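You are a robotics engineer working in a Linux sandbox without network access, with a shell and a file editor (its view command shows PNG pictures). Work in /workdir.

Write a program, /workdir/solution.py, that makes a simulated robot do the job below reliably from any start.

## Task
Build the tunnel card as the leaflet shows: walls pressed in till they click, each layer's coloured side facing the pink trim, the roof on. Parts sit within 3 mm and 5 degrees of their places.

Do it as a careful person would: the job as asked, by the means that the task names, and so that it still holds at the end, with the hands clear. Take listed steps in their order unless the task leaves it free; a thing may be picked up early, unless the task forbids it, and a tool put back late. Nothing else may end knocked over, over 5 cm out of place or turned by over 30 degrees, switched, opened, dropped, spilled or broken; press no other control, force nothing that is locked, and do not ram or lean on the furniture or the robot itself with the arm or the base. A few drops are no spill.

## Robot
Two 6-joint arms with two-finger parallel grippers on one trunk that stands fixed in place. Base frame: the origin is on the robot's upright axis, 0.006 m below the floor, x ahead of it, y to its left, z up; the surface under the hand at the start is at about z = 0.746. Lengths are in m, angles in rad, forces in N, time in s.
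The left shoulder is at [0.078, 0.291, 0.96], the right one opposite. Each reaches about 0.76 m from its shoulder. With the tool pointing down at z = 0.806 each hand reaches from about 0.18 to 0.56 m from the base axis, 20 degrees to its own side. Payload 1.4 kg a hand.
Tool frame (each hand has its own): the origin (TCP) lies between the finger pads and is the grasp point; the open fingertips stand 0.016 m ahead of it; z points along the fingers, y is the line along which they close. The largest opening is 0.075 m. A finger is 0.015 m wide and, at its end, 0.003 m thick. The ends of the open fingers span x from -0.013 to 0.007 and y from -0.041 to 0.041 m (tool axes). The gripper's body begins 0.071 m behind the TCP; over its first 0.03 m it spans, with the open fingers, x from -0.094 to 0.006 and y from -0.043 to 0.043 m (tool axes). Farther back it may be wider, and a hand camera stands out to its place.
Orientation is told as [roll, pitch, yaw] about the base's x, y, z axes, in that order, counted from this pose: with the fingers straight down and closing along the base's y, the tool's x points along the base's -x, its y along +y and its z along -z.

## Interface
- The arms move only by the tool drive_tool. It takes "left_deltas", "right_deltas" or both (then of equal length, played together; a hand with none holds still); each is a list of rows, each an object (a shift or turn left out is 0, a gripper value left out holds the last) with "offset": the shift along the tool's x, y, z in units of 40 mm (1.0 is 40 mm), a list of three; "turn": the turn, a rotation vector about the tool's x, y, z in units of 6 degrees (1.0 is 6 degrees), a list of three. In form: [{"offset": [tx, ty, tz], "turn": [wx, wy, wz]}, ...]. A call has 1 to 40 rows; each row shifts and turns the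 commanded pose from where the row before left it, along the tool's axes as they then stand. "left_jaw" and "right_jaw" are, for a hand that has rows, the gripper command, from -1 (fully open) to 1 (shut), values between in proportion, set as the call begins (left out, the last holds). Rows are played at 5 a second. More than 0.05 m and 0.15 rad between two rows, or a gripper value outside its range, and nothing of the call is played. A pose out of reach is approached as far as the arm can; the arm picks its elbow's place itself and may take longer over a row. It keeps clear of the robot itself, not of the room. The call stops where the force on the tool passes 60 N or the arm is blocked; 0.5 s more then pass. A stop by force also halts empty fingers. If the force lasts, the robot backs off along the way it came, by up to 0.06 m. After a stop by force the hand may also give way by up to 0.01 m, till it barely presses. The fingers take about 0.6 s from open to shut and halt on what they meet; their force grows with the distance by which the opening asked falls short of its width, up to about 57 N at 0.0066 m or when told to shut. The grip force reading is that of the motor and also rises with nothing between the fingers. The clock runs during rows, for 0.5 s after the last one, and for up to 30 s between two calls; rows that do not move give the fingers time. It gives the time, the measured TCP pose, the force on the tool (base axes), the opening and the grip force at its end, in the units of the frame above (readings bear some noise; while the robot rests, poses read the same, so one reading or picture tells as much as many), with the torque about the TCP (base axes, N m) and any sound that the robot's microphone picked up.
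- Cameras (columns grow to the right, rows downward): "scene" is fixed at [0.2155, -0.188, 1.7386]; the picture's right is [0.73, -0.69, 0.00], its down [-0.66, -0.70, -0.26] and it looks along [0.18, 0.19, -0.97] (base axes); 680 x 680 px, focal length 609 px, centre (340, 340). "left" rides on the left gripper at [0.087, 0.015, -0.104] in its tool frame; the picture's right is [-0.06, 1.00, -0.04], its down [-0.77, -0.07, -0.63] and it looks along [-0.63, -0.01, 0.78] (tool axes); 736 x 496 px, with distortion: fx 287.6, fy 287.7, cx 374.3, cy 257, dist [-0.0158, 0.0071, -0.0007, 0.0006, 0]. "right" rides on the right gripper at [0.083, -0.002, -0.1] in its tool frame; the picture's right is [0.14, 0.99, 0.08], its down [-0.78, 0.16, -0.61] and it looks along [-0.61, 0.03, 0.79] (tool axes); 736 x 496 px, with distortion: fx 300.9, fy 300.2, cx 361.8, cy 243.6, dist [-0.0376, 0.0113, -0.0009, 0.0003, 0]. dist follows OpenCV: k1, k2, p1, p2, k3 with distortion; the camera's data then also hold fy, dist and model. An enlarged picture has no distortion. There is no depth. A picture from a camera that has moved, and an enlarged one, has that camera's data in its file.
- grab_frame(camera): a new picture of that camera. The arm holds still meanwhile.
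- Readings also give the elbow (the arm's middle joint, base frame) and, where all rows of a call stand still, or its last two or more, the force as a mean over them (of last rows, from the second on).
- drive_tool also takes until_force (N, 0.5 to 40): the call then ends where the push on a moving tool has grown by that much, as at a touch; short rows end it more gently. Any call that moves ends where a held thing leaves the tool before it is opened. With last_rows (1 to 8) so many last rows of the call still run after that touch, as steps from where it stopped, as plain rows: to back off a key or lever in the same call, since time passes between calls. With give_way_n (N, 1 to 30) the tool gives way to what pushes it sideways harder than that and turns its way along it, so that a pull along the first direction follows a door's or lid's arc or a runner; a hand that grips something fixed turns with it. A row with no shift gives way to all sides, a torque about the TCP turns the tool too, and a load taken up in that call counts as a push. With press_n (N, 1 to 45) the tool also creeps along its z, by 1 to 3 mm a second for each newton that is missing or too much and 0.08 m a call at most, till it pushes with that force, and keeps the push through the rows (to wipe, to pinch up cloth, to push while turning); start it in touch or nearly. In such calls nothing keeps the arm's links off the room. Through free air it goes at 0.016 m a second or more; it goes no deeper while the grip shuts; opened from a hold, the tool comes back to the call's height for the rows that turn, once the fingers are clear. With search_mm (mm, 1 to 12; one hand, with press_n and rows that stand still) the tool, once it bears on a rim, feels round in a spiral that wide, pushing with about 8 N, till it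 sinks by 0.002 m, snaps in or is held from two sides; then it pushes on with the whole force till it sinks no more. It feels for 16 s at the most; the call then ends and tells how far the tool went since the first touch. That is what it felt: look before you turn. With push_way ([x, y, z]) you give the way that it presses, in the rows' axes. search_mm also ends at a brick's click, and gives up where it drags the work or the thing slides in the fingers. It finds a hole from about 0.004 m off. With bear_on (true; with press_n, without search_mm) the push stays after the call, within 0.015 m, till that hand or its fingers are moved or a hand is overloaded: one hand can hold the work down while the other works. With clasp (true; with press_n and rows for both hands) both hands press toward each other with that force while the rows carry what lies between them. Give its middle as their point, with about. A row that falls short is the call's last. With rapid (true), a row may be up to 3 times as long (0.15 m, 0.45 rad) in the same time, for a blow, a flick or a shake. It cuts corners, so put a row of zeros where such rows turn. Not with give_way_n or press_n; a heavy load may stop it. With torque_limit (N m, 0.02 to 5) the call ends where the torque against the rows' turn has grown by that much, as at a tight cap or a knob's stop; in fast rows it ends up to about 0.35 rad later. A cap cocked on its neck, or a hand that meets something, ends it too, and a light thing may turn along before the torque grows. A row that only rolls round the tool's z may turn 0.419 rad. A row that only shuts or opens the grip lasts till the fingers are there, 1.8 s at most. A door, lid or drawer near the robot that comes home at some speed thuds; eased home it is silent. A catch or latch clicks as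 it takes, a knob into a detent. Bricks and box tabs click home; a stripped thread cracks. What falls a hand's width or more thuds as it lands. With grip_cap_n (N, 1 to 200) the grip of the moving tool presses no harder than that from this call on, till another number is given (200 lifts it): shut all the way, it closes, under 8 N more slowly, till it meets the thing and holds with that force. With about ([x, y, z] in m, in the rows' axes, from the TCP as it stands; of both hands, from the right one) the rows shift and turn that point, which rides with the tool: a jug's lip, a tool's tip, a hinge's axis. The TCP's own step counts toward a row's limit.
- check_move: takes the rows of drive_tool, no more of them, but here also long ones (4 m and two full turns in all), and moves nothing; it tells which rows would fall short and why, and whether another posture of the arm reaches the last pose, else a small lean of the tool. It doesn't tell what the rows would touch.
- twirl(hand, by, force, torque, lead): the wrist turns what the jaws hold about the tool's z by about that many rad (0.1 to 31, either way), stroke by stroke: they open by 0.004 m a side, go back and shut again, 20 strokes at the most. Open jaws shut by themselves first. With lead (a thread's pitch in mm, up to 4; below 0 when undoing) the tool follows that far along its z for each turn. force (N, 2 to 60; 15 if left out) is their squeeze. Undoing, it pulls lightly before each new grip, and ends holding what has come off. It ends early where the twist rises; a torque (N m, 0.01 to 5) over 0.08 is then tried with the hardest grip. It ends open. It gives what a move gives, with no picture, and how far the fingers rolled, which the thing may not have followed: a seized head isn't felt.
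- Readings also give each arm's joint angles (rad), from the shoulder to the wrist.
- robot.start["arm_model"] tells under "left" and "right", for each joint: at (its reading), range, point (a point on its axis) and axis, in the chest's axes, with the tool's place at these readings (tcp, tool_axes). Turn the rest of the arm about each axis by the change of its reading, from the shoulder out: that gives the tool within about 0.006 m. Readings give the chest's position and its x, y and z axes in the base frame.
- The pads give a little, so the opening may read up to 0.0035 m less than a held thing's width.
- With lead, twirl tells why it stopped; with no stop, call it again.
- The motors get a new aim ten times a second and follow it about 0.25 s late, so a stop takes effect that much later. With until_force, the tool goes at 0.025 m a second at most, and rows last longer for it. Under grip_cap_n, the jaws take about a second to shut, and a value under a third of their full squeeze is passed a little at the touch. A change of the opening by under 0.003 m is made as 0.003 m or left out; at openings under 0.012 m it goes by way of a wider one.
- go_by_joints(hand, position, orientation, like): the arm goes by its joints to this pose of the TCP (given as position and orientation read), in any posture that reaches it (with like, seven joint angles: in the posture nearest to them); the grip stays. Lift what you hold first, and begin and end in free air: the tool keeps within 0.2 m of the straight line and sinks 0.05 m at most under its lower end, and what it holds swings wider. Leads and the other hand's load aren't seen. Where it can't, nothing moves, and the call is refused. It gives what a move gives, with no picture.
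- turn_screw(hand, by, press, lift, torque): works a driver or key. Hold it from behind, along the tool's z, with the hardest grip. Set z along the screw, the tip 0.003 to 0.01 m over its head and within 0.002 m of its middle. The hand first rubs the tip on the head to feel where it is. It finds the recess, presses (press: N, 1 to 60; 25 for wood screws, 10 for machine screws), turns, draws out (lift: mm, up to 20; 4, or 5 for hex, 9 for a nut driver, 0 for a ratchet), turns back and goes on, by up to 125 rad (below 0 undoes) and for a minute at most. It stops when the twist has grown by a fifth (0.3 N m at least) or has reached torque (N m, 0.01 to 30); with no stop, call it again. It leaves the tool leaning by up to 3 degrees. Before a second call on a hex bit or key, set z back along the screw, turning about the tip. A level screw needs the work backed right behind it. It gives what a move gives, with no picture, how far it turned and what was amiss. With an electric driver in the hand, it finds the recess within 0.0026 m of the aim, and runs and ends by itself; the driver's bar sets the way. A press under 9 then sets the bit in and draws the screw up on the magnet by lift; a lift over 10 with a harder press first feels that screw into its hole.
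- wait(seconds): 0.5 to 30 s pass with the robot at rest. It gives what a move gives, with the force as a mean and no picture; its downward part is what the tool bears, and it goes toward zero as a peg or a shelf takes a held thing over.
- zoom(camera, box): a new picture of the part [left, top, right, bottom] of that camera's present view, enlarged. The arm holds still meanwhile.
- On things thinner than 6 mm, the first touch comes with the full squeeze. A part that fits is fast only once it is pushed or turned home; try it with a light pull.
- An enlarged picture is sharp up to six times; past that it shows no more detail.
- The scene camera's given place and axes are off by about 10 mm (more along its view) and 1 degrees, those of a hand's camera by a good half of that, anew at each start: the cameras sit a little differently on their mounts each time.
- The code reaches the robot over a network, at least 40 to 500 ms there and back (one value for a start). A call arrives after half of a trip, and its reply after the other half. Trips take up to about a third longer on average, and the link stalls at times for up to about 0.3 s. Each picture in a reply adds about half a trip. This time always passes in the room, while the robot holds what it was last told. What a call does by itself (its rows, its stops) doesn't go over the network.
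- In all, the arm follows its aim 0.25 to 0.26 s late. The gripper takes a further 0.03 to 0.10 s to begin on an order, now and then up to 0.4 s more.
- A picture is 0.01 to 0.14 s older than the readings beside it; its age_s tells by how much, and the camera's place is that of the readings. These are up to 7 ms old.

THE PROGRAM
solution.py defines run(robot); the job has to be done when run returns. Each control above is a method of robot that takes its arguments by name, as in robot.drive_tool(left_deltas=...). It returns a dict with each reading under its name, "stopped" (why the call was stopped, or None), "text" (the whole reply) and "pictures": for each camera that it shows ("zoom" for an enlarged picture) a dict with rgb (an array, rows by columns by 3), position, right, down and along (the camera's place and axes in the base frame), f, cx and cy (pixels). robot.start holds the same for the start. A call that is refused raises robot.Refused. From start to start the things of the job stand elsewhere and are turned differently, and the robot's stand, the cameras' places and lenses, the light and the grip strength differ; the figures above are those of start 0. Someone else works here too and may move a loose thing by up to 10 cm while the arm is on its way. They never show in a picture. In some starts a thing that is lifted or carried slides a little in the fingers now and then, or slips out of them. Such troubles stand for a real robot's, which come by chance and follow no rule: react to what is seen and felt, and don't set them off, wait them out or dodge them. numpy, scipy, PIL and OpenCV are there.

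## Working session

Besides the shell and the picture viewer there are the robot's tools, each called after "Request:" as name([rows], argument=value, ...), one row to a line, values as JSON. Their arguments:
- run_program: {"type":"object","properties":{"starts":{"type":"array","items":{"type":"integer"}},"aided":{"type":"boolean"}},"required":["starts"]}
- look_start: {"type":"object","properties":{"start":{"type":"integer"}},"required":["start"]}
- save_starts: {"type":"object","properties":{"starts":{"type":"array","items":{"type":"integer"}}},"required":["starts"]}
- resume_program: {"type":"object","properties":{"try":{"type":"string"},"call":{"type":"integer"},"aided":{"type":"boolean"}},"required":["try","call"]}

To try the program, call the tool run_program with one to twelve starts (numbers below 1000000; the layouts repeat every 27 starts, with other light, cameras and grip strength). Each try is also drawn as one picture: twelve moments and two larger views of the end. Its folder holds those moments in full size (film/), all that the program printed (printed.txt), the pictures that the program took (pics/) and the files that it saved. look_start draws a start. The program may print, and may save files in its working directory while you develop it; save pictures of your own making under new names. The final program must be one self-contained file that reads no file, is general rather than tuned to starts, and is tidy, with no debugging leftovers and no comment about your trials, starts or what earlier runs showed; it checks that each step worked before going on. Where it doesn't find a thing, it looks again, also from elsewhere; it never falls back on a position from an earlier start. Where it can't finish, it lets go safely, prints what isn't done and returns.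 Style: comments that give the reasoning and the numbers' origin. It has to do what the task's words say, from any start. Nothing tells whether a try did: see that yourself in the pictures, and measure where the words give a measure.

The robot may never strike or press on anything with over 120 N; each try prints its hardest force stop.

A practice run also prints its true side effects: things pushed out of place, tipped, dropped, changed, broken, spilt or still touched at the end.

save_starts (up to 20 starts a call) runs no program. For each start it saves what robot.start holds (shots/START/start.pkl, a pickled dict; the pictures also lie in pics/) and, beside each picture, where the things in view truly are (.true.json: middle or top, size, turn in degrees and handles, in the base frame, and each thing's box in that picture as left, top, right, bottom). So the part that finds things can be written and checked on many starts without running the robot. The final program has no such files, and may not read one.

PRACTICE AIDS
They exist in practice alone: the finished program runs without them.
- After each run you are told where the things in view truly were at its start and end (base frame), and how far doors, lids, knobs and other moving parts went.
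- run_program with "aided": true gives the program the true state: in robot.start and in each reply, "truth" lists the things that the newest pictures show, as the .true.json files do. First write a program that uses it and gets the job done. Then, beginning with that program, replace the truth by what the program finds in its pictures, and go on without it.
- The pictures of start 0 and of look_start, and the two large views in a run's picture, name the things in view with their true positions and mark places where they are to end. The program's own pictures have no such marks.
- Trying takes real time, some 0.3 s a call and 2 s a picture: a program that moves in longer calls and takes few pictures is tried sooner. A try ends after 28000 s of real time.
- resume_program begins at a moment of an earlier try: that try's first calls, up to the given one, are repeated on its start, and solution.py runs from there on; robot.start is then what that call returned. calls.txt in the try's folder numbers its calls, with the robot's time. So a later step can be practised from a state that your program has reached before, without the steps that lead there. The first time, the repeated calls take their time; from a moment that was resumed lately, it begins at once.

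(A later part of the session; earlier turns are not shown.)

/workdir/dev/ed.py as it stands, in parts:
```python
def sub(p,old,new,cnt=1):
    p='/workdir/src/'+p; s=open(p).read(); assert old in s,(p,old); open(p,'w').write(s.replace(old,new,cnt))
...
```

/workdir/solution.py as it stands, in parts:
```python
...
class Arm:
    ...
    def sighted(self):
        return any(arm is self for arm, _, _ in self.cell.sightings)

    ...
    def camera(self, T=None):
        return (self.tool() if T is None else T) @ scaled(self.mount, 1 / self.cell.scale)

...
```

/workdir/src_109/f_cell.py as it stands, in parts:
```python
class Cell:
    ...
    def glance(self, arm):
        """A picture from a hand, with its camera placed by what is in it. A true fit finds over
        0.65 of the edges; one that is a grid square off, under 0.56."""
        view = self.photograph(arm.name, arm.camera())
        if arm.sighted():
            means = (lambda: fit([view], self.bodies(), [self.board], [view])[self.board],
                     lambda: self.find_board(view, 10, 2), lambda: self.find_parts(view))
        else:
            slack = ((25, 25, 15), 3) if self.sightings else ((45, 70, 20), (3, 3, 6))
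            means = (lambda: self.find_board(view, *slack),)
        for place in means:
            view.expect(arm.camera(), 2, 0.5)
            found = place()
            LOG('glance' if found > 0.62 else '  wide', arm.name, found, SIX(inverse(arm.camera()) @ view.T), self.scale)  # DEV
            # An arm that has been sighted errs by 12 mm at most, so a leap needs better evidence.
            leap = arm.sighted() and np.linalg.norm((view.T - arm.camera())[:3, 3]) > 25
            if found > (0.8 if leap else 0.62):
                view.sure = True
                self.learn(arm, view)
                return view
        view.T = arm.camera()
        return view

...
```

```bash
cd /workdir && sed -n 60,147p src/f_cell.py
```

```text
                         zip(*(self.sighting_error(*s) for s in self.sightings)))
            level = Rotation.from_matrix(self.stand[:3, :3]).as_rotvec()[:2]
            now = np.r_[self.scale - 0.96, 0, 0, self.stand[2, 3] + 750, level, 0,
                        np.ravel([arm.errors for arm in self.arms])]
            weight = np.ones(len(J))
            for _ in range(4):
                A, b = (J * weight[:, None, None]).reshape(-1, len(slack)), misses.ravel()
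                step = np.linalg.solve(A.T @ J.reshape(A.shape) + np.diag(slack ** -2),
                                       A.T @ b - now / slack ** 2)
                weight = 1 / (1 + ((misses[..., 0] - J @ step) ** 2).mean(1) / 4)
            self.scale += step[0]
            self.stand = stepped(np.eye(4), step[1:7]) @ self.stand
            for arm, change in zip(self.arms, step[7:].reshape(2, 4, 6)):
                arm.errors += change

    def sighting_error(self, arm, q, camera):
        """How the modelled tool moves with each unknown, and how far it is from the seen one."""
        foot = arm.foot()
        T, pivots, axes, loads = arm.chain(q + arm.joint_errors(q))
        T = stepped(foot @ T, arm.errors[3])
        pivots, axes = carry(foot, pivots), axes @ foot[:3, :3].T
        joints = np.r_[np.cross(axes, T[:3, 3] - pivots).T, axes.T]
        own = np.c_[motion(foot @ pose((60, 300 * arm.side, 960)), T[:3, 3]),
                    joints, joints * loads, motion(T, T[:3, 3])]
        J = np.c_[np.r_[-camera[:3, 3], 0, 0, 0], motion(np.eye(4), T[:3, 3]),
                  own * (arm is self.arms[0]), own * (arm is self.arms[1])]
        step = step_between(T, scaled(camera, self.scale) @ inverse(arm.mount))
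        return J, (step.reshape(2, 3) @ T[:3, :3].T).reshape(6, 1)

    def learn(self, arm, view):
        """Take in where a picture has shown the arm's camera to be."""
        q = arm.solve(arm.reading())[0]
        self.sightings = [s for s in self.sightings
                          if s[0] is not arm or np.abs(s[1] - q).max() > 0.05]
        self.sightings.append((arm, q, view.T))
        kept = self.other(arm).camera()
        self.calibrate()
        self.pin(arm, view.T)
        if self.other(arm).sighted():
            self.pin(self.other(arm), kept)

    def pin(self, arm, camera):
        arm.rest = np.zeros(6)
        seen = scaled(camera, self.scale) @ inverse(arm.mount)
        arm.rest = step_between(scaled(arm.tool(), self.scale), seen)

    # ----- pictures

    def photograph(self, camera, T, points=None):
        """A picture from a camera that is at T; enlarged, if it need only show these points."""
        if points is None:
            view = View(T, self.robot.grab_frame(camera=camera)["pictures"][camera])
        else:
            whole = View(T, self.robot.start["pictures"][camera])
            uv = np.clip(whole.project(carry(inverse(T), points)), 0, whole.size)
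            half = whole.size / 2 * np.clip(((np.ptp(uv, axis=0) + 20) / whole.size).max(), 0.2, 1)
            middle = np.clip((uv.min(0) + uv.max(0)) / 2, half, whole.size - half)
            box = [int(v) for v in (*(middle - half), *(middle + half))]
            view = View(T, self.robot.zoom(camera=camera, box=box)["pictures"]["zoom"])
        for arm in self.arms:
            view.cover(*arm.balls())
        return view

    def find_board(self, view, mm, degrees):
        """Place a camera whose pose is only roughly known. Gives the share of edges found."""
        start, results = view.T, [(0, view.T)]
        while len(results) < 7 and results[-1][0] < 0.8:
            view.T = start
            place_by_colour(view, self.bodies(), mm, degrees, self.random)
            view.expect(view.T, 20, 5)
            found = fit([view], self.bodies(), [self.board, self.base], [view], WIDE)
            results.append((found[self.board], view.T))
        found, view.T = best(results)
        return found

    def find_parts(self, view):
        """The same for a picture that shows little of the board: by all that stands on it."""
        resting = [body for body in self.bodies() if all(body is not arm.held for arm in self.arms)]
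        start, results = view.T, [(0, view.T)]
        while len(results) < 40 and results[-1][0] < 0.72:
            step = self.random.normal(0, [1, 1, 1, .002, .002, .002]) * min(len(results) / 3, 5)
            view.expect(stepped(start, step), 8, 1.5)
            results.append((fit([view], self.bodies(), resting, [view], WIDE)["all"], view.T))
        LOG('  by parts', np.sort([r[0] for r in results])[-8:])  # DEV
        found, view.T = best(results)
        return found

    def glance(self, arm):
```

```bash
cd /workdir && grep -n -i "grid" src/*.py | head -20
```

```text
src/a_base.py:6:grid: one hand carries a part while the other watches it go in. Each step is checked by sight,
src/b_shapes.py:36:        grid = np.stack(np.meshgrid(*marks), -1).reshape(-1, 3)
src/b_shapes.py:37:        self.hull = grid[((grid == self.low) | (grid == self.high)).sum(1) >= 2]
src/c_kit.py:6:# not in proportion, so lengths on the board are in the kit's own millimetres (a grid square
src/c_kit.py:27:    """The board with its grid and the stands for the parts."""
src/d_vision.py:161:    # An edge is a step in colour; a grid line is brighter than both its sides.
src/d_vision.py:252:    x, y = (g.ravel() for g in np.meshgrid(np.arange(-175, 176, 17.5), np.arange(-385, 386, 17.5)))
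src/f_cell.py:149:        0.65 of the edges; one that is a grid square off, under 0.56."""
```

```bash
cd /workdir && sed -n 1,50p src/c_kit.py
```

```text
# ---------------------------------------------------------------------------------------------
# The kit, as measured in close-up pictures. Board axes: the origin is the middle of the blue
# top, x points away from the pink trim, y to the robot's left, z up. Kits differ in size but
# not in proportion, so lengths on the board are in the kit's own millimetres (a grid square
# is 20); how long these are is found from the arms' motion.
# ---------------------------------------------------------------------------------------------

BASE_TOP, SLOT_FLOOR, SLOT_X, SLOT_Y = 12, 4, 10, 63      # slots of 51 x 13 for walls of 50 x 12
WALL_HEIGHT, GROOVE_PITCH = 105, 9.8                      # grooves 3.9 wide for layers 3 thick
WALL_TOP = SLOT_FLOOR + WALL_HEIGHT
LAYER_WIDTH, LAYER_HEIGHT = 121, 90
ROOF_POCKET = 6                                           # how far the roof sinks over the walls
# The leaflet's order, from the rearmost groove forward: name, window and the colour of the band
# along the top of the front (red, green, blue).
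LAYERS = [("orange", None, (183, 115, 93)), ("purple", "frame", (90, 66, 136)),
          ("teal", "frame", (32, 94, 99)), ("pink", "frame", (154, 62, 101)),
          ("cream", "oval", (152, 147, 143))]
LAYER_STANDS = [(-85, 190), (0, 190), (90, 190), (-80, -190), (5, -190)]
WALL_STANDS = [(20, 315), (-40, -315)]
ROOF_STAND = (95, -220, 8)
TABLE = -8


def board_shape():
    """The board with its grid and the stands for the parts."""
    s = Shape()
    s.prism(oblong(0, 0, 299.4, 719.6), TABLE, 0, ends=(1,), sides=False)
    for x in range(-140, 141, 20):
        s.edge((x, -350, 0), (x, 350, 0), UP, UP, line=True)
    for y in range(-350, 351, 20):
        s.edge((-140, y, 0), (140, y, 0), UP, UP, line=True)
    blocks = [(*c, 10, 20) for stand in LAYER_STANDS for c in oblong(*stand, 14, 76)]
    blocks += [(*c, 20, 10) for stand in WALL_STANDS for c in oblong(*stand, 27, 23)]
    for block in blocks:
        s.prism(oblong(*block), 0, 17.6, ends=(1,))
        s.box(*block, 0, 18)
    for y in (-40, 40):
        s.box(ROOF_STAND[0], ROOF_STAND[1] + y, 60, 8, 0, 8)
    return s.done()


def base_shape():
    """A plate with two slots; as it is laid out, its axes are those of the board."""
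    s = Shape()
    s.prism(oblong(2, 0, 84, 156), 0, BASE_TOP)
    s.edge((-23.7, -70, BASE_TOP), (-23.7, 70, BASE_TOP), UP, UP)      # the trim's straight side
    s.box(2, 0, 84, 156, 0, SLOT_FLOOR)
    for piece in ((2, 0, 84, 113), (2, 73.75, 84, 8.5), (2, -73.75, 84, 8.5),
```

```bash
cd /workdir/dev && cat > e.py <<'EOF'
from ed import *
sub('f_cell.py','''        0.65 of the edges; one that is a grid square off, under 0.56."""''','''        0.65 of the edges; one that is a grid square off mostly under 0.56, at worst 0.7."""''')
sub('f_cell.py','''            # An arm that has been sighted errs by 12 mm at most, so a leap needs better evidence.
            leap = arm.sighted() and np.linalg.norm((view.T - arm.camera())[:3, 3]) > 25
            if found > (0.8 if leap else 0.62):
''','''            # An arm that has been sighted seldom errs by over 12 mm, so a leap that could be a
            # grid square needs better evidence.
            leap = np.linalg.norm((view.T - arm.camera())[:3, 3]) if arm.sighted() else 0
            if found > (0.8 if leap > 25 else 0.72 if leap > 14 else 0.62):
''')
EOF
python3 e.py && cd .. && python3 build.py final && awk 'length>100' solution.py | wc -l && grep -n "DEV\|LOG(\|SIX(\|truth" solution.py | head; wc -l solution.py; python3 -m pyflakes solution.py 2>/dev/null | head; cp solution.py final_110.py; cp -r src src_110
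```

```text
0
2003 solution.py
```

Request:
run_program(starts=[202,203,204,205,206,207,208,209,210,211,212,213])

```text
start 202: the program ran to its end; ended at 650 s after 459 calls; force stops 0; side effects: none; picture: runs/110_start202/film.png
truly, at the start (base frame, m): orange sky layer middle [0.307, -0.314, 0.8], turned -94.0 degrees; purple hill layer middle [0.5, 0.045, 0.793], turned -94.0 degrees; teal tree layer middle [0.329, 0.057, 0.795], turned -94.0 degrees; pink tulip layer middle [0.39, -0.32, 0.799], turned -94.0 degrees; cream window layer middle [0.412, 0.051, 0.801], turned -94.0 degrees; tunnel card roof middle [0.459, -0.374, 0.769], turned 69.0 degrees; white grooved wall middle [0.44, 0.171, 0.807], turned 86.0 degrees; white grooved wall middle [0.342, -0.412, 0.807], turned 82.0 degrees; tunnel card base middle [0.4, -0.135, 0.762], turned -94.0 degrees; blue project board middle [0.399, -0.134, 0.761], turned -94.0 degrees; tunnel card leaflet middle [0.693, -0.119, 0.881], turned -93.0 degrees
truly, at the end (base frame, m): orange sky layer middle [0.427, -0.137, 0.812], turned -94.0 degrees; purple hill layer middle [0.417, -0.137, 0.804], turned -94.0 degrees; teal tree layer middle [0.408, -0.136, 0.807], turned -94.0 degrees; pink tulip layer middle [0.398, -0.135, 0.81], turned -95.0 degrees; cream window layer middle [0.389, -0.134, 0.812], turned -94.0 degrees; tunnel card roof middle [0.407, -0.136, 0.863], turned 86.0 degrees; white grooved wall middle [0.413, -0.074, 0.811], turned 85.0 degrees; white grooved wall middle [0.403, -0.197, 0.811], turned 86.0 degrees; tunnel card base middle [0.4, -0.135, 0.762], turned -94.0 degrees; blue project board middle [0.399, -0.134, 0.761], turned -94.0 degrees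; beech feed block middle [0.369, 0.649, 0.774], turned -87.0 degrees
The tunnel card is built.

start 203: the program ran to its end; ended at 990 s after 644 calls; force stops 0; side effects: none; picture: runs/110_start203/film.png
truly, at the start (base frame, m): orange sky layer middle [0.449, -0.263, 0.786], turned -90.0 degrees; purple hill layer middle [0.607, 0.101, 0.779], turned -90.0 degrees; teal tree layer middle [0.44, 0.1, 0.781], turned -90.0 degrees; pink tulip layer middle [0.529, -0.263, 0.785], turned -90.0 degrees; cream window layer middle [0.522, 0.1, 0.787], turned -90.0 degrees; tunnel card roof middle [0.605, -0.302, 0.757], turned -65.0 degrees; white grooved wall middle [0.539, 0.22, 0.793], turned 90.0 degrees; white grooved wall middle [0.496, -0.355, 0.793], turned 93.0 degrees; beech feed block middle [0.443, 0.731, 0.763], turned -93.0 degrees; black bearing clamp middle [0.455, 0.779, 0.744], turned -86.0 degrees
truly, at the end (base frame, m): orange sky layer middle [0.53, -0.076, 0.798], turned -83.0 degrees; purple hill layer middle [0.521, -0.077, 0.791], turned -83.0 degrees; teal tree layer middle [0.511, -0.079, 0.793], turned -83.0 degrees; pink tulip layer middle [0.502, -0.079, 0.796], turned -83.0 degrees; cream window layer middle [0.493, -0.081, 0.798], turned -83.0 degrees; tunnel card roof middle [0.51, -0.078, 0.848], turned 97.0 degrees; white grooved wall middle [0.503, -0.019, 0.797], turned 97.0 degrees; white grooved wall middle [0.519, -0.138, 0.797], turned 97.0 degrees; tunnel card base middle [0.504, -0.08, 0.749], turned -83.0 degrees; blue project board middle [0.504, -0.083, 0.748], turned -87.0 degrees
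The tunnel card is built.

start 204: the program ran to its end; ended at 724 s after 512 calls; force stops 0; side effects: none; picture: runs/110_start204/film.png
truly, at the start (base frame, m): orange sky layer middle [0.39, -0.24, 0.782], turned -85.0 degrees; purple hill layer middle [0.514, 0.127, 0.775], turned -85.0 degrees; teal tree layer middle [0.352, 0.111, 0.777], turned -85.0 degrees; pink tulip layer middle [0.468, -0.232, 0.781], turned -85.0 degrees; cream window layer middle [0.429, 0.119, 0.782], turned -85.0 degrees; tunnel card roof middle [0.554, -0.252, 0.753], turned -85.0 degrees; white grooved wall middle [0.438, 0.236, 0.789], turned 95.0 degrees; white grooved wall middle [0.438, -0.352, 0.789], turned 95.0 degrees; tunnel card base middle [0.449, -0.057, 0.746], turned -85.0 degrees; blue project board middle [0.447, -0.057, 0.745], turned -85.0 degrees; tunnel card leaflet middle [0.729, 0.016, 0.865], turned -85.0 degrees
truly, at the end (base frame, m): orange sky layer middle [0.475, -0.059, 0.793], turned -85.0 degrees; purple hill layer middle [0.466, -0.059, 0.786], turned -85.0 degrees; teal tree layer middle [0.459, -0.06, 0.788], turned -86.0 degrees; pink tulip layer middle [0.448, -0.061, 0.792], turned -85.0 degrees; cream window layer middle [0.439, -0.062, 0.794], turned -85.0 degrees; tunnel card roof middle [0.458, -0.06, 0.841], turned 95.0 degrees; white grooved wall middle [0.452, -0.002, 0.793], turned 95.0 degrees; white grooved wall middle [0.463, -0.118, 0.793], turned 96.0 degrees; tunnel card base middle [0.45, -0.061, 0.746], turned -85.0 degrees; blue project board middle [0.447, -0.057, 0.745], turned -85.0 degrees; beech feed block middle [0.315, 0.664, 0.759], turned -24.0 degrees
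The tunnel card is built.

start 205: the program ran to its end; ended at 1078 s after 661 calls; force stops 0; side effects: none; picture: runs/110_start205/film.png
truly, at the start (base frame, m): orange sky layer middle [0.435, -0.304, 0.802], turned -95.0 degrees; purple hill layer middle [0.631, 0.058, 0.794], turned -95.0 degrees; teal tree layer middle [0.459, 0.072, 0.797], turned -95.0 degrees; pink tulip layer middle [0.517, -0.31, 0.8], turned -95.0 degrees; cream window layer middle [0.541, 0.065, 0.802], turned -95.0 degrees; tunnel card roof middle [0.602, -0.372, 0.771], turned 105.0 degrees; white grooved wall middle [0.572, 0.186, 0.809], turned 85.0 degrees; white grooved wall middle [0.463, -0.43, 0.809], turned 85.0 degrees; beech feed block middle [0.492, 0.633, 0.776], turned -114.0 degrees
truly, at the end (base frame, m): orange sky layer middle [0.531, -0.116, 0.813], turned -76.0 degrees; purple hill layer middle [0.521, -0.118, 0.806], turned -76.0 degrees; teal tree layer middle [0.512, -0.121, 0.809], turned -76.0 degrees; pink tulip layer middle [0.502, -0.122, 0.812], turned -76.0 degrees; cream window layer middle [0.493, -0.126, 0.814], turned -76.0 degrees; tunnel card roof middle [0.512, -0.121, 0.865], turned -76.0 degrees; white grooved wall middle [0.496, -0.06, 0.813], turned 103.0 degrees; white grooved wall middle [0.527, -0.181, 0.813], turned 105.0 degrees; blue project board middle [0.49, -0.12, 0.762], turned -88.0 degrees; tunnel card base middle [0.504, -0.122, 0.763], turned -76.0 degrees
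The tunnel card is built.

start 206: the program ran to its end; ended at 722 s after 493 calls; force stops 0; side effects: none; picture: runs/110_start206/film.png
truly, at the start (base frame, m): orange sky layer middle [0.329, -0.18, 0.785], turned -93.0 degrees; purple hill layer middle [0.507, 0.168, 0.778], turned -93.0 degrees; teal tree layer middle [0.344, 0.176, 0.781], turned -93.0 degrees; pink tulip layer middle [0.41, -0.184, 0.784], turned -93.0 degrees; cream window layer middle [0.422, 0.172, 0.786], turned -93.0 degrees; tunnel card roof middle [0.493, -0.241, 0.756], turned 72.0 degrees; white grooved wall middle [0.448, 0.288, 0.792], turned 87.0 degrees; white grooved wall middle [0.361, -0.299, 0.792], turned 87.0 degrees; tunnel card base middle [0.416, -0.006, 0.749], turned -93.0 degrees; blue project board middle [0.414, -0.006, 0.748], turned -93.0 degrees; tunnel card leaflet middle [0.676, 0.045, 0.868], turned -94.0 degrees
truly, at the end (base frame, m): orange sky layer middle [0.442, -0.01, 0.796], turned -93.0 degrees; purple hill layer middle [0.433, -0.009, 0.789], turned -93.0 degrees; teal tree layer middle [0.423, -0.009, 0.792], turned -93.0 degrees; pink tulip layer middle [0.415, -0.008, 0.795], turned -93.0 degrees; cream window layer middle [0.405, -0.008, 0.797], turned -93.0 degrees; tunnel card roof middle [0.424, -0.008, 0.845], turned 87.0 degrees; white grooved wall middle [0.426, 0.05, 0.796], turned 87.0 degrees; white grooved wall middle [0.42, -0.068, 0.796], turned 87.0 degrees; tunnel card base middle [0.416, -0.008, 0.749], turned -93.0 degrees; blue project board middle [0.414, -0.006, 0.748], turned -93.0 degrees
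The tunnel card is built.

start 207: the program ran to its end; ended at 807 s after 566 calls; force stops 0; side effects: none; picture: runs/110_start207/film.png
truly, at the start (base frame, m): orange sky layer middle [0.459, -0.114, 0.798], turned -85.0 degrees; purple hill layer middle [0.588, 0.261, 0.791], turned -85.0 degrees; teal tree layer middle [0.423, 0.246, 0.794], turned -85.0 degrees; pink tulip layer middle [0.541, -0.106, 0.797], turned -85.0 degrees; cream window layer middle [0.502, 0.253, 0.799], turned -85.0 degrees; tunnel card roof middle [0.625, -0.15, 0.769], turned 97.0 degrees; white grooved wall middle [0.511, 0.373, 0.806], turned 95.0 degrees; white grooved wall middle [0.524, -0.204, 0.806], turned 82.0 degrees; tunnel card base middle [0.521, 0.073, 0.761], turned -85.0 degrees; blue project board middle [0.52, 0.073, 0.76], turned -85.0 degrees
truly, at the end (base frame, m): orange sky layer middle [0.515, 0.069, 0.81], turned -85.0 degrees; purple hill layer middle [0.506, 0.068, 0.803], turned -85.0 degrees; teal tree layer middle [0.497, 0.068, 0.805], turned -85.0 degrees; pink tulip layer middle [0.488, 0.067, 0.808], turned -85.0 degrees; cream window layer middle [0.478, 0.066, 0.81], turned -85.0 degrees; tunnel card roof middle [0.497, 0.068, 0.859], turned 95.0 degrees; white grooved wall middle [0.491, 0.127, 0.809], turned 95.0 degrees; white grooved wall middle [0.502, 0.008, 0.809], turned 95.0 degrees; tunnel card base middle [0.489, 0.067, 0.761], turned -85.0 degrees; blue project board middle [0.489, 0.07, 0.76], turned -85.0 degrees
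The tunnel card is built.

start 208: the program ran to its end; ended at 639 s after 454 calls; force stops 0; side effects: none; picture: runs/110_start208/film.png
truly, at the start (base frame, m): orange sky layer middle [0.376, -0.235, 0.788], turned -85.0 degrees; purple hill layer middle [0.51, 0.158, 0.78], turned -85.0 degrees; teal tree layer middle [0.337, 0.143, 0.783], turned -85.0 degrees; pink tulip layer middle [0.46, -0.227, 0.786], turned -85.0 degrees; cream window layer middle [0.42, 0.15, 0.789], turned -85.0 degrees; tunnel card roof middle [0.552, -0.249, 0.757], turned -62.0 degrees; white grooved wall middle [0.43, 0.276, 0.795], turned 95.0 degrees; white grooved wall middle [0.426, -0.355, 0.795], turned 95.0 degrees; tunnel card base middle [0.44, -0.039, 0.749], turned -85.0 degrees; blue project board middle [0.438, -0.039, 0.748], turned -85.0 degrees; tunnel card leaflet middle [0.714, 0.107, 0.868], turned -86.0 degrees
truly, at the end (base frame, m): orange sky layer middle [0.468, -0.039, 0.8], turned -84.0 degrees; purple hill layer middle [0.459, -0.039, 0.792], turned -84.0 degrees; teal tree layer middle [0.449, -0.041, 0.795], turned -84.0 degrees; pink tulip layer middle [0.439, -0.042, 0.798], turned -84.0 degrees; cream window layer middle [0.429, -0.042, 0.8], turned -84.0 degrees; tunnel card roof middle [0.448, -0.041, 0.852], turned 96.0 degrees; white grooved wall middle [0.443, 0.022, 0.799], turned 96.0 degrees; white grooved wall middle [0.455, -0.104, 0.799], turned 96.0 degrees; tunnel card base middle [0.441, -0.042, 0.749], turned -84.0 degrees; blue project board middle [0.438, -0.039, 0.748], turned -85.0 degrees
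The tunnel card is built.

start 209: the program ran to its end; ended at 800 s after 535 calls; force stops 0; side effects: none; picture: runs/110_start209/film.png
truly, at the start (base frame, m): orange sky layer middle [0.419, -0.248, 0.799], turned -87.0 degrees; purple hill layer middle [0.565, 0.135, 0.792], turned -87.0 degrees; teal tree layer middle [0.393, 0.125, 0.794], turned -87.0 degrees; pink tulip layer middle [0.503, -0.243, 0.798], turned -87.0 degrees; cream window layer middle [0.478, 0.13, 0.8], turned -87.0 degrees; tunnel card roof middle [0.593, -0.268, 0.769], turned -87.0 degrees; white grooved wall middle [0.489, 0.254, 0.807], turned 93.0 degrees; white grooved wall middle [0.466, -0.369, 0.807], turned 93.0 degrees; tunnel card base middle [0.489, -0.057, 0.761], turned -87.0 degrees; blue project board middle [0.487, -0.057, 0.76], turned -87.0 degrees
truly, at the end (base frame, m): orange sky layer middle [0.5, -0.059, 0.811], turned -91.0 degrees; purple hill layer middle [0.491, -0.059, 0.804], turned -91.0 degrees; teal tree layer middle [0.481, -0.059, 0.806], turned -91.0 degrees; pink tulip layer middle [0.471, -0.059, 0.81], turned -91.0 degrees; cream window layer middle [0.462, -0.059, 0.812], turned -91.0 degrees; tunnel card roof middle [0.48, -0.059, 0.862], turned -91.0 degrees; white grooved wall middle [0.481, 0.003, 0.811], turned 89.0 degrees; white grooved wall middle [0.48, -0.121, 0.811], turned 90.0 degrees; tunnel card base middle [0.473, -0.059, 0.761], turned -91.0 degrees; blue project board middle [0.469, -0.055, 0.76], turned -89.0 degrees
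The tunnel card is built.

start 210: the program ran to its end; ended at 910 s after 579 calls; force stops 0; side effects: none; picture: runs/110_start210/film.png
truly, at the start (base frame, m): orange sky layer middle [0.393, -0.326, 0.789], turned -89.0 degrees; purple hill layer middle [0.558, 0.05, 0.781], turned -89.0 degrees; teal tree layer middle [0.386, 0.048, 0.784], turned -89.0 degrees; pink tulip layer middle [0.479, -0.325, 0.787], turned -89.0 degrees; cream window layer middle [0.468, 0.049, 0.789], turned -89.0 degrees; tunnel card roof middle [0.56, -0.366, 0.758], turned -68.0 degrees; white grooved wall middle [0.487, 0.172, 0.796], turned 91.0 degrees; white grooved wall middle [0.436, -0.449, 0.796], turned 91.0 degrees; tunnel card base middle [0.474, -0.138, 0.75], turned -89.0 degrees; blue project board middle [0.472, -0.138, 0.749], turned -89.0 degrees
truly, at the end (base frame, m): orange sky layer middle [0.499, -0.138, 0.8], turned -89.0 degrees; purple hill layer middle [0.49, -0.138, 0.793], turned -89.0 degrees; teal tree layer middle [0.481, -0.139, 0.796], turned -89.0 degrees; pink tulip layer middle [0.471, -0.139, 0.799], turned -89.0 degrees; cream window layer middle [0.461, -0.139, 0.801], turned -89.0 degrees; tunnel card roof middle [0.481, -0.139, 0.852], turned 91.0 degrees; white grooved wall middle [0.479, -0.077, 0.8], turned 91.0 degrees; white grooved wall middle [0.482, -0.201, 0.8], turned 91.0 degrees; tunnel card base middle [0.472, -0.139, 0.75], turned -89.0 degrees; blue project board middle [0.472, -0.138, 0.749], turned -89.0 degrees; beech feed block middle [0.395, 0.636, 0.761], turned -132.0 degrees
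The tunnel card is built.

start 211: the program ran to its end; ended at 711 s after 515 calls; force stops 0; side effects: none; picture: runs/110_start211/film.png
truly, at the start (base frame, m): orange sky layer middle [0.411, -0.312, 0.788], turned -90.0 degrees; purple hill layer middle [0.576, 0.062, 0.781], turned -90.0 degrees; teal tree layer middle [0.404, 0.061, 0.783], turned -90.0 degrees; pink tulip layer middle [0.495, -0.312, 0.787], turned -90.0 degrees; cream window layer middle [0.488, 0.061, 0.789], turned -90.0 degrees; tunnel card roof middle [0.583, -0.341, 0.758], turned -90.0 degrees; white grooved wall middle [0.507, 0.184, 0.796], turned 90.0 degrees; white grooved wall middle [0.451, -0.435, 0.796], turned 90.0 degrees; tunnel card base middle [0.491, -0.125, 0.75], turned -90.0 degrees; blue project board middle [0.489, -0.125, 0.749], turned -90.0 degrees
truly, at the end (base frame, m): orange sky layer middle [0.518, -0.125, 0.8], turned -89.0 degrees; purple hill layer middle [0.508, -0.125, 0.793], turned -89.0 degrees; teal tree layer middle [0.498, -0.124, 0.795], turned -89.0 degrees; pink tulip layer middle [0.489, -0.125, 0.799], turned -89.0 degrees; cream window layer middle [0.479, -0.125, 0.801], turned -90.0 degrees; tunnel card roof middle [0.499, -0.125, 0.851], turned -90.0 degrees; white grooved wall middle [0.498, -0.063, 0.8], turned 91.0 degrees; white grooved wall middle [0.499, -0.187, 0.8], turned 90.0 degrees; tunnel card base middle [0.49, -0.125, 0.75], turned -89.0 degrees; blue project board middle [0.489, -0.125, 0.749], turned -90.0 degrees
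The tunnel card is built.

start 212: the program ran to its end; ended at 678 s after 485 calls; force stops 0; side effects: none; picture: runs/110_start212/film.png
truly, at the start (base frame, m): orange sky layer middle [0.37, -0.154, 0.781], turned -87.0 degrees; purple hill layer middle [0.514, 0.219, 0.774], turned -87.0 degrees; teal tree layer middle [0.346, 0.21, 0.777], turned -87.0 degrees; pink tulip layer middle [0.451, -0.15, 0.78], turned -87.0 degrees; cream window layer middle [0.428, 0.214, 0.782], turned -87.0 degrees; tunnel card roof middle [0.546, -0.182, 0.752], turned 92.0 degrees; white grooved wall middle [0.454, 0.336, 0.789], turned 92.0 degrees; white grooved wall middle [0.414, -0.272, 0.789], turned 93.0 degrees; tunnel card base middle [0.439, 0.032, 0.744], turned -87.0 degrees; blue project board middle [0.437, 0.032, 0.743], turned -87.0 degrees
truly, at the end (base frame, m): orange sky layer middle [0.464, 0.03, 0.793], turned -90.0 degrees; purple hill layer middle [0.454, 0.03, 0.786], turned -90.0 degrees; teal tree layer middle [0.445, 0.03, 0.788], turned -90.0 degrees; pink tulip layer middle [0.435, 0.029, 0.792], turned -90.0 degrees; cream window layer middle [0.426, 0.029, 0.794], turned -90.0 degrees; tunnel card roof middle [0.444, 0.029, 0.843], turned 91.0 degrees; white grooved wall middle [0.445, 0.09, 0.793], turned 90.0 degrees; white grooved wall middle [0.445, -0.031, 0.793], turned 91.0 degrees; tunnel card base middle [0.437, 0.029, 0.744], turned -90.0 degrees; blue project board middle [0.437, 0.032, 0.743], turned -87.0 degrees
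The tunnel card is built.

start 213: the program ran to its end; ended at 723 s after 506 calls; force stops 0; side effects: none; picture: runs/110_start213/film.png
truly, at the start (base frame, m): orange sky layer middle [0.414, -0.203, 0.8], turned -93.0 degrees; purple hill layer middle [0.602, 0.165, 0.792], turned -93.0 degrees; teal tree layer middle [0.429, 0.174, 0.795], turned -93.0 degrees; pink tulip layer middle [0.5, -0.207, 0.799], turned -93.0 degrees; cream window layer middle [0.511, 0.169, 0.801], turned -93.0 degrees; tunnel card roof middle [0.596, -0.242, 0.769], turned -139.0 degrees; white grooved wall middle [0.538, 0.292, 0.807], turned 87.0 degrees; white grooved wall middle [0.462, -0.302, 0.807], turned -87.0 degrees; tunnel card base middle [0.506, -0.019, 0.761], turned -93.0 degrees; blue project board middle [0.504, -0.019, 0.76], turned -93.0 degrees
truly, at the end (base frame, m): orange sky layer middle [0.515, -0.022, 0.812], turned -90.0 degrees; purple hill layer middle [0.505, -0.022, 0.804], turned -90.0 degrees; teal tree layer middle [0.495, -0.022, 0.807], turned -91.0 degrees; pink tulip layer middle [0.485, -0.021, 0.81], turned -90.0 degrees; cream window layer middle [0.475, -0.022, 0.812], turned -90.0 degrees; tunnel card roof middle [0.495, -0.022, 0.863], turned -90.0 degrees; white grooved wall middle [0.495, 0.041, 0.811], turned 90.0 degrees; white grooved wall middle [0.495, -0.084, 0.811], turned -90.0 degrees; tunnel card base middle [0.487, -0.022, 0.761], turned -90.0 degrees; blue project board middle [0.485, -0.021, 0.76], turned -90.0 degrees
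The tunnel card is built.
```

```bash
cd /workdir && cmp solution.py final_110.py && echo "solution == final_110"; ls runs/110_start204 | head -20; head -c 900 runs/110_start204/calls.txt; echo; for s in $(seq 202 213); do echo "$s: $(cat runs/110_start$s/printed.txt | tr '\n' '|')  thud=$(grep -ci thud runs/110_start$s/calls.txt) click=$(grep -ci click runs/110_start$s/calls.txt)"; done
```

```text
solution == final_110
calls.txt
film
film.png
pics
printed.txt
solution.py
1 0.2 s grab_frame
2 2.6 s grab_frame
3 5.2 s drive_tool
4 7.3 s drive_tool
5 9.6 s drive_tool
6 9.7 s grab_frame
7 14.8 s drive_tool
8 14.9 s grab_frame
9 18.3 s drive_tool
10 18.4 s grab_frame
11 22.5 s drive_tool
12 22.6 s grab_frame
13 25.7 s drive_tool
14 25.8 s grab_frame
15 28.5 s drive_tool
16 30.4 s drive_tool
17 30.5 s grab_frame
18 34.3 s drive_tool
19 34.4 s grab_frame
20 37.7 s drive_tool
21 37.8 s grab_frame
22 41.6 s drive_tool
23 41.6 s grab_frame
24 44.7 s drive_tool
25 44.8 s grab_frame
26 47.5 s drive_tool
27 64.6 s drive_tool
28 67.1 s drive_tool
29 67.2 s grab_frame
30 69.8 s drive_tool
31 70.8 s drive_tool
32 71.8 s drive_tool
33 73.4 s drive_tool
34 75.2 s drive_tool
35 81.4 s drive_tool
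36 84.9 s drive_tool
37 85.0 s grab_frame
38 85.2 s grab_frame
39 88.9 s drive_tool
40 89.0 s grab_frame
41 89.2 s zoom
42 89.4 s zoom
43 91.1 s drive_tool
44 92.1 s drive_tool
45 
202: The tunnel card is built.|  thud=0 click=0
203: The tunnel card is built.|  thud=0 click=0
204: The tunnel card is built.|  thud=0 click=0
205: The tunnel card is built.|  thud=0 click=0
206: The tunnel card is built.|  thud=0 click=0
207: The tunnel card is built.|  thud=0 click=0
208: The tunnel card is built.|  thud=0 click=0
209: The tunnel card is built.|  thud=0 click=0
210: The tunnel card is built.|  thud=0 click=0
211: The tunnel card is built.|  thud=0 click=0
212: The tunnel card is built.|  thud=0 click=0
213: The tunnel card is built.|  thud=0 click=0
```

View /workdir/runs/110_start205/film.png

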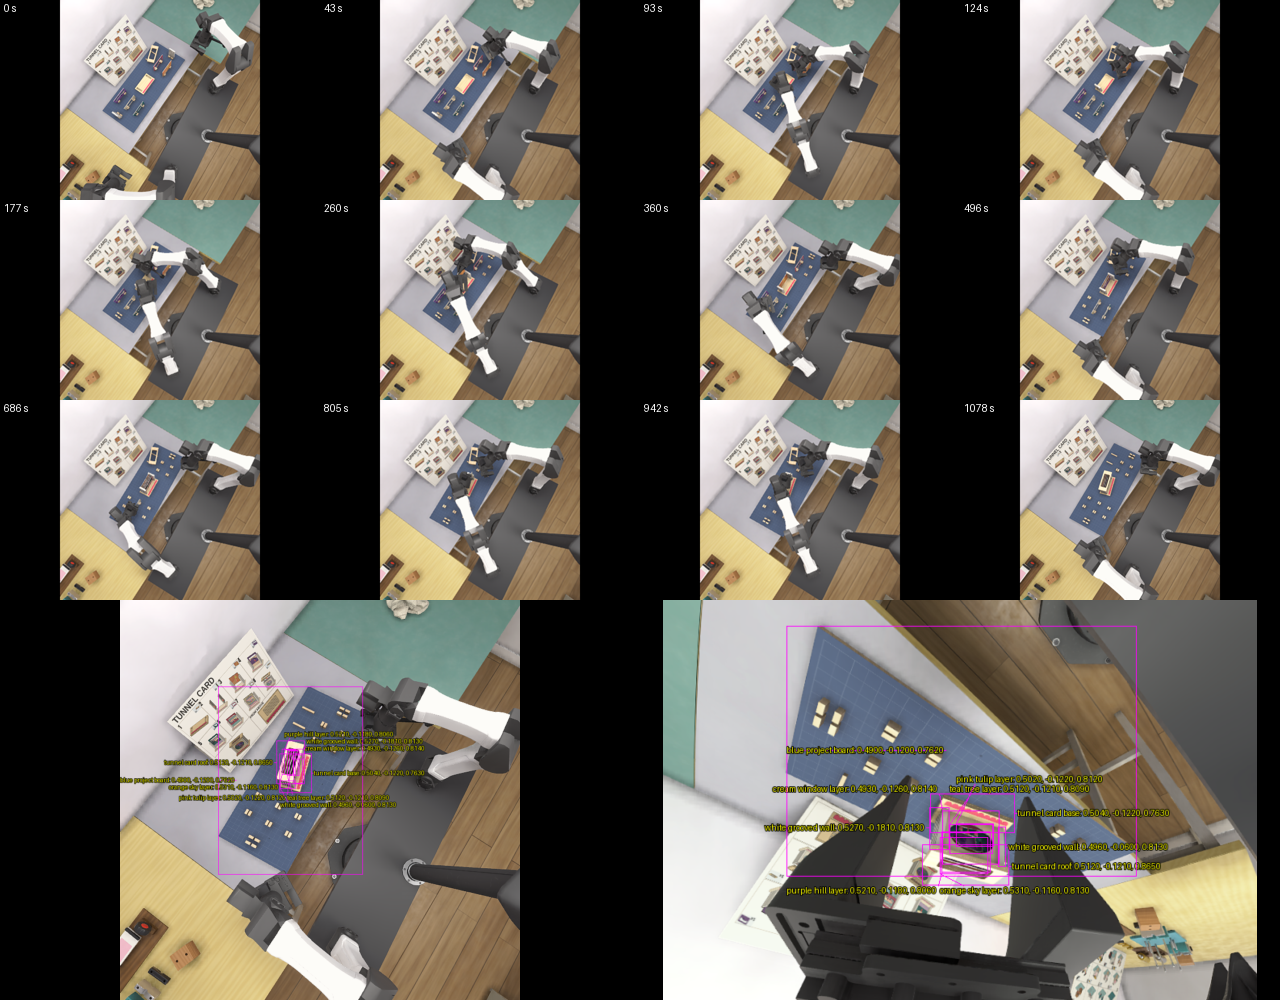

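View /workdir/runs/110_start204/film.png

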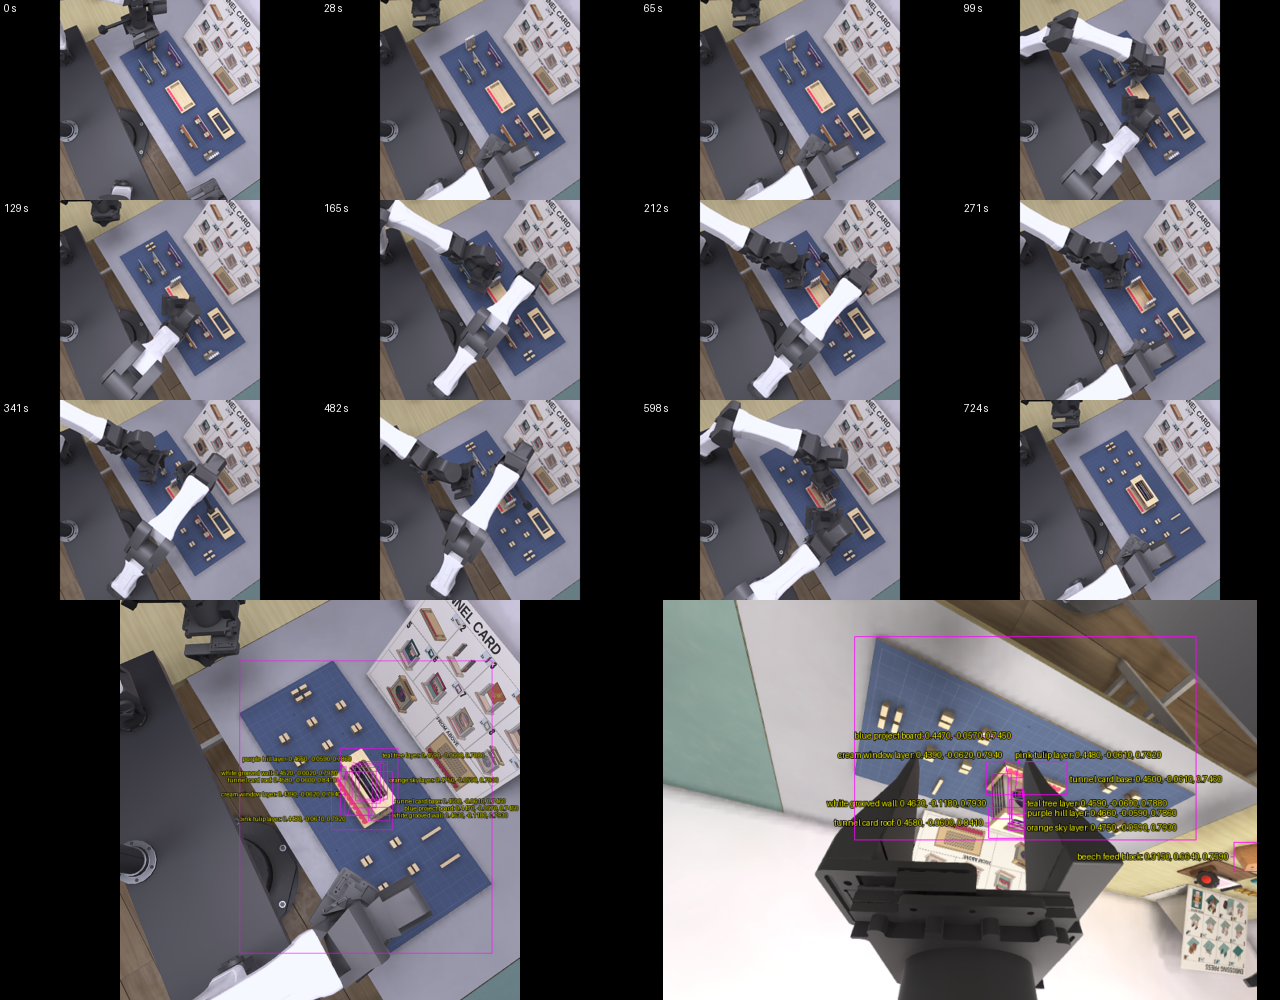

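```bash
cd /workdir && cat > dev/end110.py <<'EOF'
import numpy as np
# order: orange purple teal pink cream roof wallL wallR base   (x,y,z mm, deg), copied from the run's reply
E={
202:[(427,-137,812,-94),(417,-137,804,-94),(408,-136,807,-94),(398,-135,810,-95),(389,-134,812,-94),(407,-136,863,86),(413,-74,811,85),(403,-197,811,86),(400,-135,762,-94)],
203:[(530,-76,798,-83),(521,-77,791,-83),(511,-79,793,-83),(502,-79,796,-83),(493,-81,798,-83),(510,-78,848,97),(503,-19,797,97),(519,-138,797,97),(504,-80,749,-83)],
204:[(475,-59,793,-85),(466,-59,786,-85),(459,-60,788,-86),(448,-61,792,-85),(439,-62,794,-85),(458,-60,841,95),(452,-2,793,95),(463,-118,793,96),(450,-61,746,-85)],
205:[(531,-116,813,-76),(521,-118,806,-76),(512,-121,809,-76),(502,-122,812,-76),(493,-126,814,-76),(512,-121,865,-76),(496,-60,813,103),(527,-181,813,105),(504,-122,763,-76)],
206:[(442,-10,796,-93),(433,-9,789,-93),(423,-9,792,-93),(415,-8,795,-93),(405,-8,797,-93),(424,-8,845,87),(426,50,796,87),(420,-68,796,87),(416,-8,749,-93)],
207:[(515,69,810,-85),(506,68,803,-85),(497,68,805,-85),(488,67,808,-85),(478,66,810,-85),(497,68,859,95),(491,127,809,95),(502,8,809,95),(489,67,761,-85)],
208:[(468,-39,800,-84),(459,-39,792,-84),(449,-41,795,-84),(439,-42,798,-84),(429,-42,800,-84),(448,-41,852,96),(443,22,799,96),(455,-104,799,96),(441,-42,749,-84)],
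209:[(500,-59,811,-91),(491,-59,804,-91),(481,-59,806,-91),(471,-59,810,-91),(462,-59,812,-91),(480,-59,862,-91),(481,3,811,89),(480,-121,811,90),(473,-59,761,-91)],
210:[(499,-138,800,-89),(490,-138,793,-89),(481,-139,796,-89),(471,-139,799,-89),(461,-139,801,-89),(481,-139,852,91),(479,-77,800,91),(482,-201,800,91),(472,-139,750,-89)],
211:[(518,-125,800,-89),(508,-125,793,-89),(498,-124,795,-89),(489,-125,799,-89),(479,-125,801,-90),(499,-125,851,-90),(498,-63,800,91),(499,-187,800,90),(490,-125,750,-89)],
212:[(464,30,793,-90),(454,30,786,-90),(445,30,788,-90),(435,29,792,-90),(426,29,794,-90),(444,29,843,91),(445,90,793,90),(445,-31,793,91),(437,29,744,-90)],
213:[(515,-22,812,-90),(505,-22,804,-90),(495,-22,807,-91),(485,-21,810,-90),(475,-22,812,-90),(495,-22,863,-90),(495,41,811,90),(495,-84,811,-90),(487,-22,761,-90)]}
N='orange purple teal pink cream roof wallL wallR'.split(); L={};S={}
for s,e in E.items():
    e=np.array(e,float); a=np.radians(e[8,3]+90); R=np.array([[np.cos(a),np.sin(a),0],[-np.sin(a),np.cos(a),0],[0,0,1]])
    S[s]=np.linalg.norm(e[6,:2]-e[7,:2])/126; L[s]=(e[:8,:3]-e[8,:3])@R.T
M=np.median([L[s]/S[s] for s in E],0); print(M.round(1))
for s,e in E.items():
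    d=np.linalg.norm(L[s]-M*S[s],axis=1); e=np.array(e); t=(e[:8,3]-e[8,3]+90)%180-90
    print(s,'worst %.1f mm (%s)'%(d.max(),N[d.argmax()]),'turn',abs(t).max(),'layers face',abs(e[:5,3]-e[8,3]).max(),'walls',(e[6:8,3]-e[8,3])%360)
EOF
python3 dev/end110.py; for s in 203 205 210 213; do echo $s $(ls runs/110_start$s/pics/*.png | wc -l); done; ls runs/110_start205/pics | head -8; cat mont.py; grep -n "def wall_shape" -A28 src/c_kit.py
```

```text
[[ 2.760e+01 -1.000e-01  5.080e+01]
 [ 1.810e+01  2.000e-01  4.350e+01]
 [ 8.100e+00  1.000e-01  4.590e+01]
 [-2.000e+00  1.000e-01  4.950e+01]
 [-1.160e+01  0.000e+00  5.160e+01]
 [ 8.100e+00  1.000e-01  1.029e+02]
 [ 7.900e+00  6.310e+01  5.050e+01]
 [ 8.200e+00 -6.290e+01  5.050e+01]]
202 worst 1.3 mm (purple) turn 1 layers face 1 walls [179 180]
203 worst 2.1 mm (roof) turn 0 layers face 0 walls [180 180]
204 worst 1.6 mm (teal) turn 1 layers face 1 walls [180 181]
205 worst 1.2 mm (cream) turn 1 layers face 0 walls [179 181]
206 worst 1.0 mm (wallR) turn 0 layers face 0 walls [180 180]
207 worst 1.0 mm (purple) turn 0 layers face 0 walls [180 180]
208 worst 1.5 mm (cream) turn 0 layers face 0 walls [180 180]
209 worst 1.0 mm (roof) turn 1 layers face 0 walls [180 181]
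210 worst 1.3 mm (teal) turn 0 layers face 0 walls [180 180]
211 worst 1.4 mm (wallL) turn 1 layers face 1 walls [180 179]
212 worst 1.2 mm (orange) turn 1 layers face 0 walls [180 181]
213 worst 1.0 mm (pink) turn 1 layers face 1 walls [180   0]
203 195
205 179
210 164
213 142
000_left.json
000_left.png
000_right.json
000_right.png
000_scene.json
000_scene.png
001_left.json
001_left.png
import sys,cv2,numpy as np
# mont.py out cols width files...
out,cols,w=sys.argv[1],int(sys.argv[2]),int(sys.argv[3])
ims=[]
for f in sys.argv[4:]:
    im=cv2.imread(f); h=int(im.shape[0]*w/im.shape[1]); im=cv2.resize(im,(w,h),interpolation=cv2.INTER_AREA if w<im.shape[1] else cv2.INTER_CUBIC)
    cv2.putText(im,f.split('/')[-1][:-4],(3,14),0,0.5,(0,255,255),1); ims.append(im)
H=max(i.shape[0] for i in ims)
ims=[np.pad(i,((0,H-i.shape[0]),(0,0),(0,0))) for i in ims]
while len(ims)%cols: ims.append(np.zeros_like(ims[0]))
cv2.imwrite(out,np.vstack([np.hstack(ims[i:i+cols]) for i in range(0,len(ims),cols)]))
59:def wall_shape():
60-    """Five grooves in either face; the origin is in the middle of its foot."""
61-    s = Shape()
62-    face = [(-25, -6)]
63-    for x in np.arange(-2, 3) * GROOVE_PITCH:
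64-        face += [(x - 1.93, -6), (x - 1.93, -2), (x + 1.93, -2), (x + 1.93, -6)]
65-    face = np.array(face + [(25, -6)])
66-    s.prism(np.r_[face, -face], 0, WALL_HEIGHT)
67-    for edge in s.edges:
68-        edge[13] = 3.9 * (edge[2] != edge[5] and abs(edge[0]) < 24)
69-    s.box(0, 0, 50, 4, 0, WALL_HEIGHT)
70-    for a, b in zip(face[0::4, 0], face[1::4, 0]):
71-        s.box((a + b) / 2, 0, b - a, 12, 0, WALL_HEIGHT)
72-    return s.done()
73-
74-
75-def layer_shape(window):
76-    """The coloured side faces -x; the origin is in the middle of its foot."""
77-    s = Shape()
78-    y, z = LAYER_WIDTH / 2, LAYER_HEIGHT
79-    s.prism([(2.5 - y, 0), (y - 2.5, 0), (y, 2.5), (y, z), (-y, z), (-y, 2.5)], -1.47, 1.47, axis=0)
80-    s.box(0, 0, 2.94, LAYER_WIDTH, 0, z)
81-    if window == "oval":
82-        t = -np.arange(32) * np.pi / 16
83-        s.prism(np.c_[47 * np.cos(t), 46 + 32 * np.sin(t)], -1.47, 1.47, axis=0)
84-    if window == "frame":
85-        rims = ((-44, 77), (44, 77)), ((-50.5, 50), (-50.5, 70)), ((50.5, 50), (50.5, 70))
86-        for x, (a, b) in product((-1.47, 1.47), rims):
87-            s.edge((x, *a), (x, *b), (x, 0, 0), (x, 0, 0))
```

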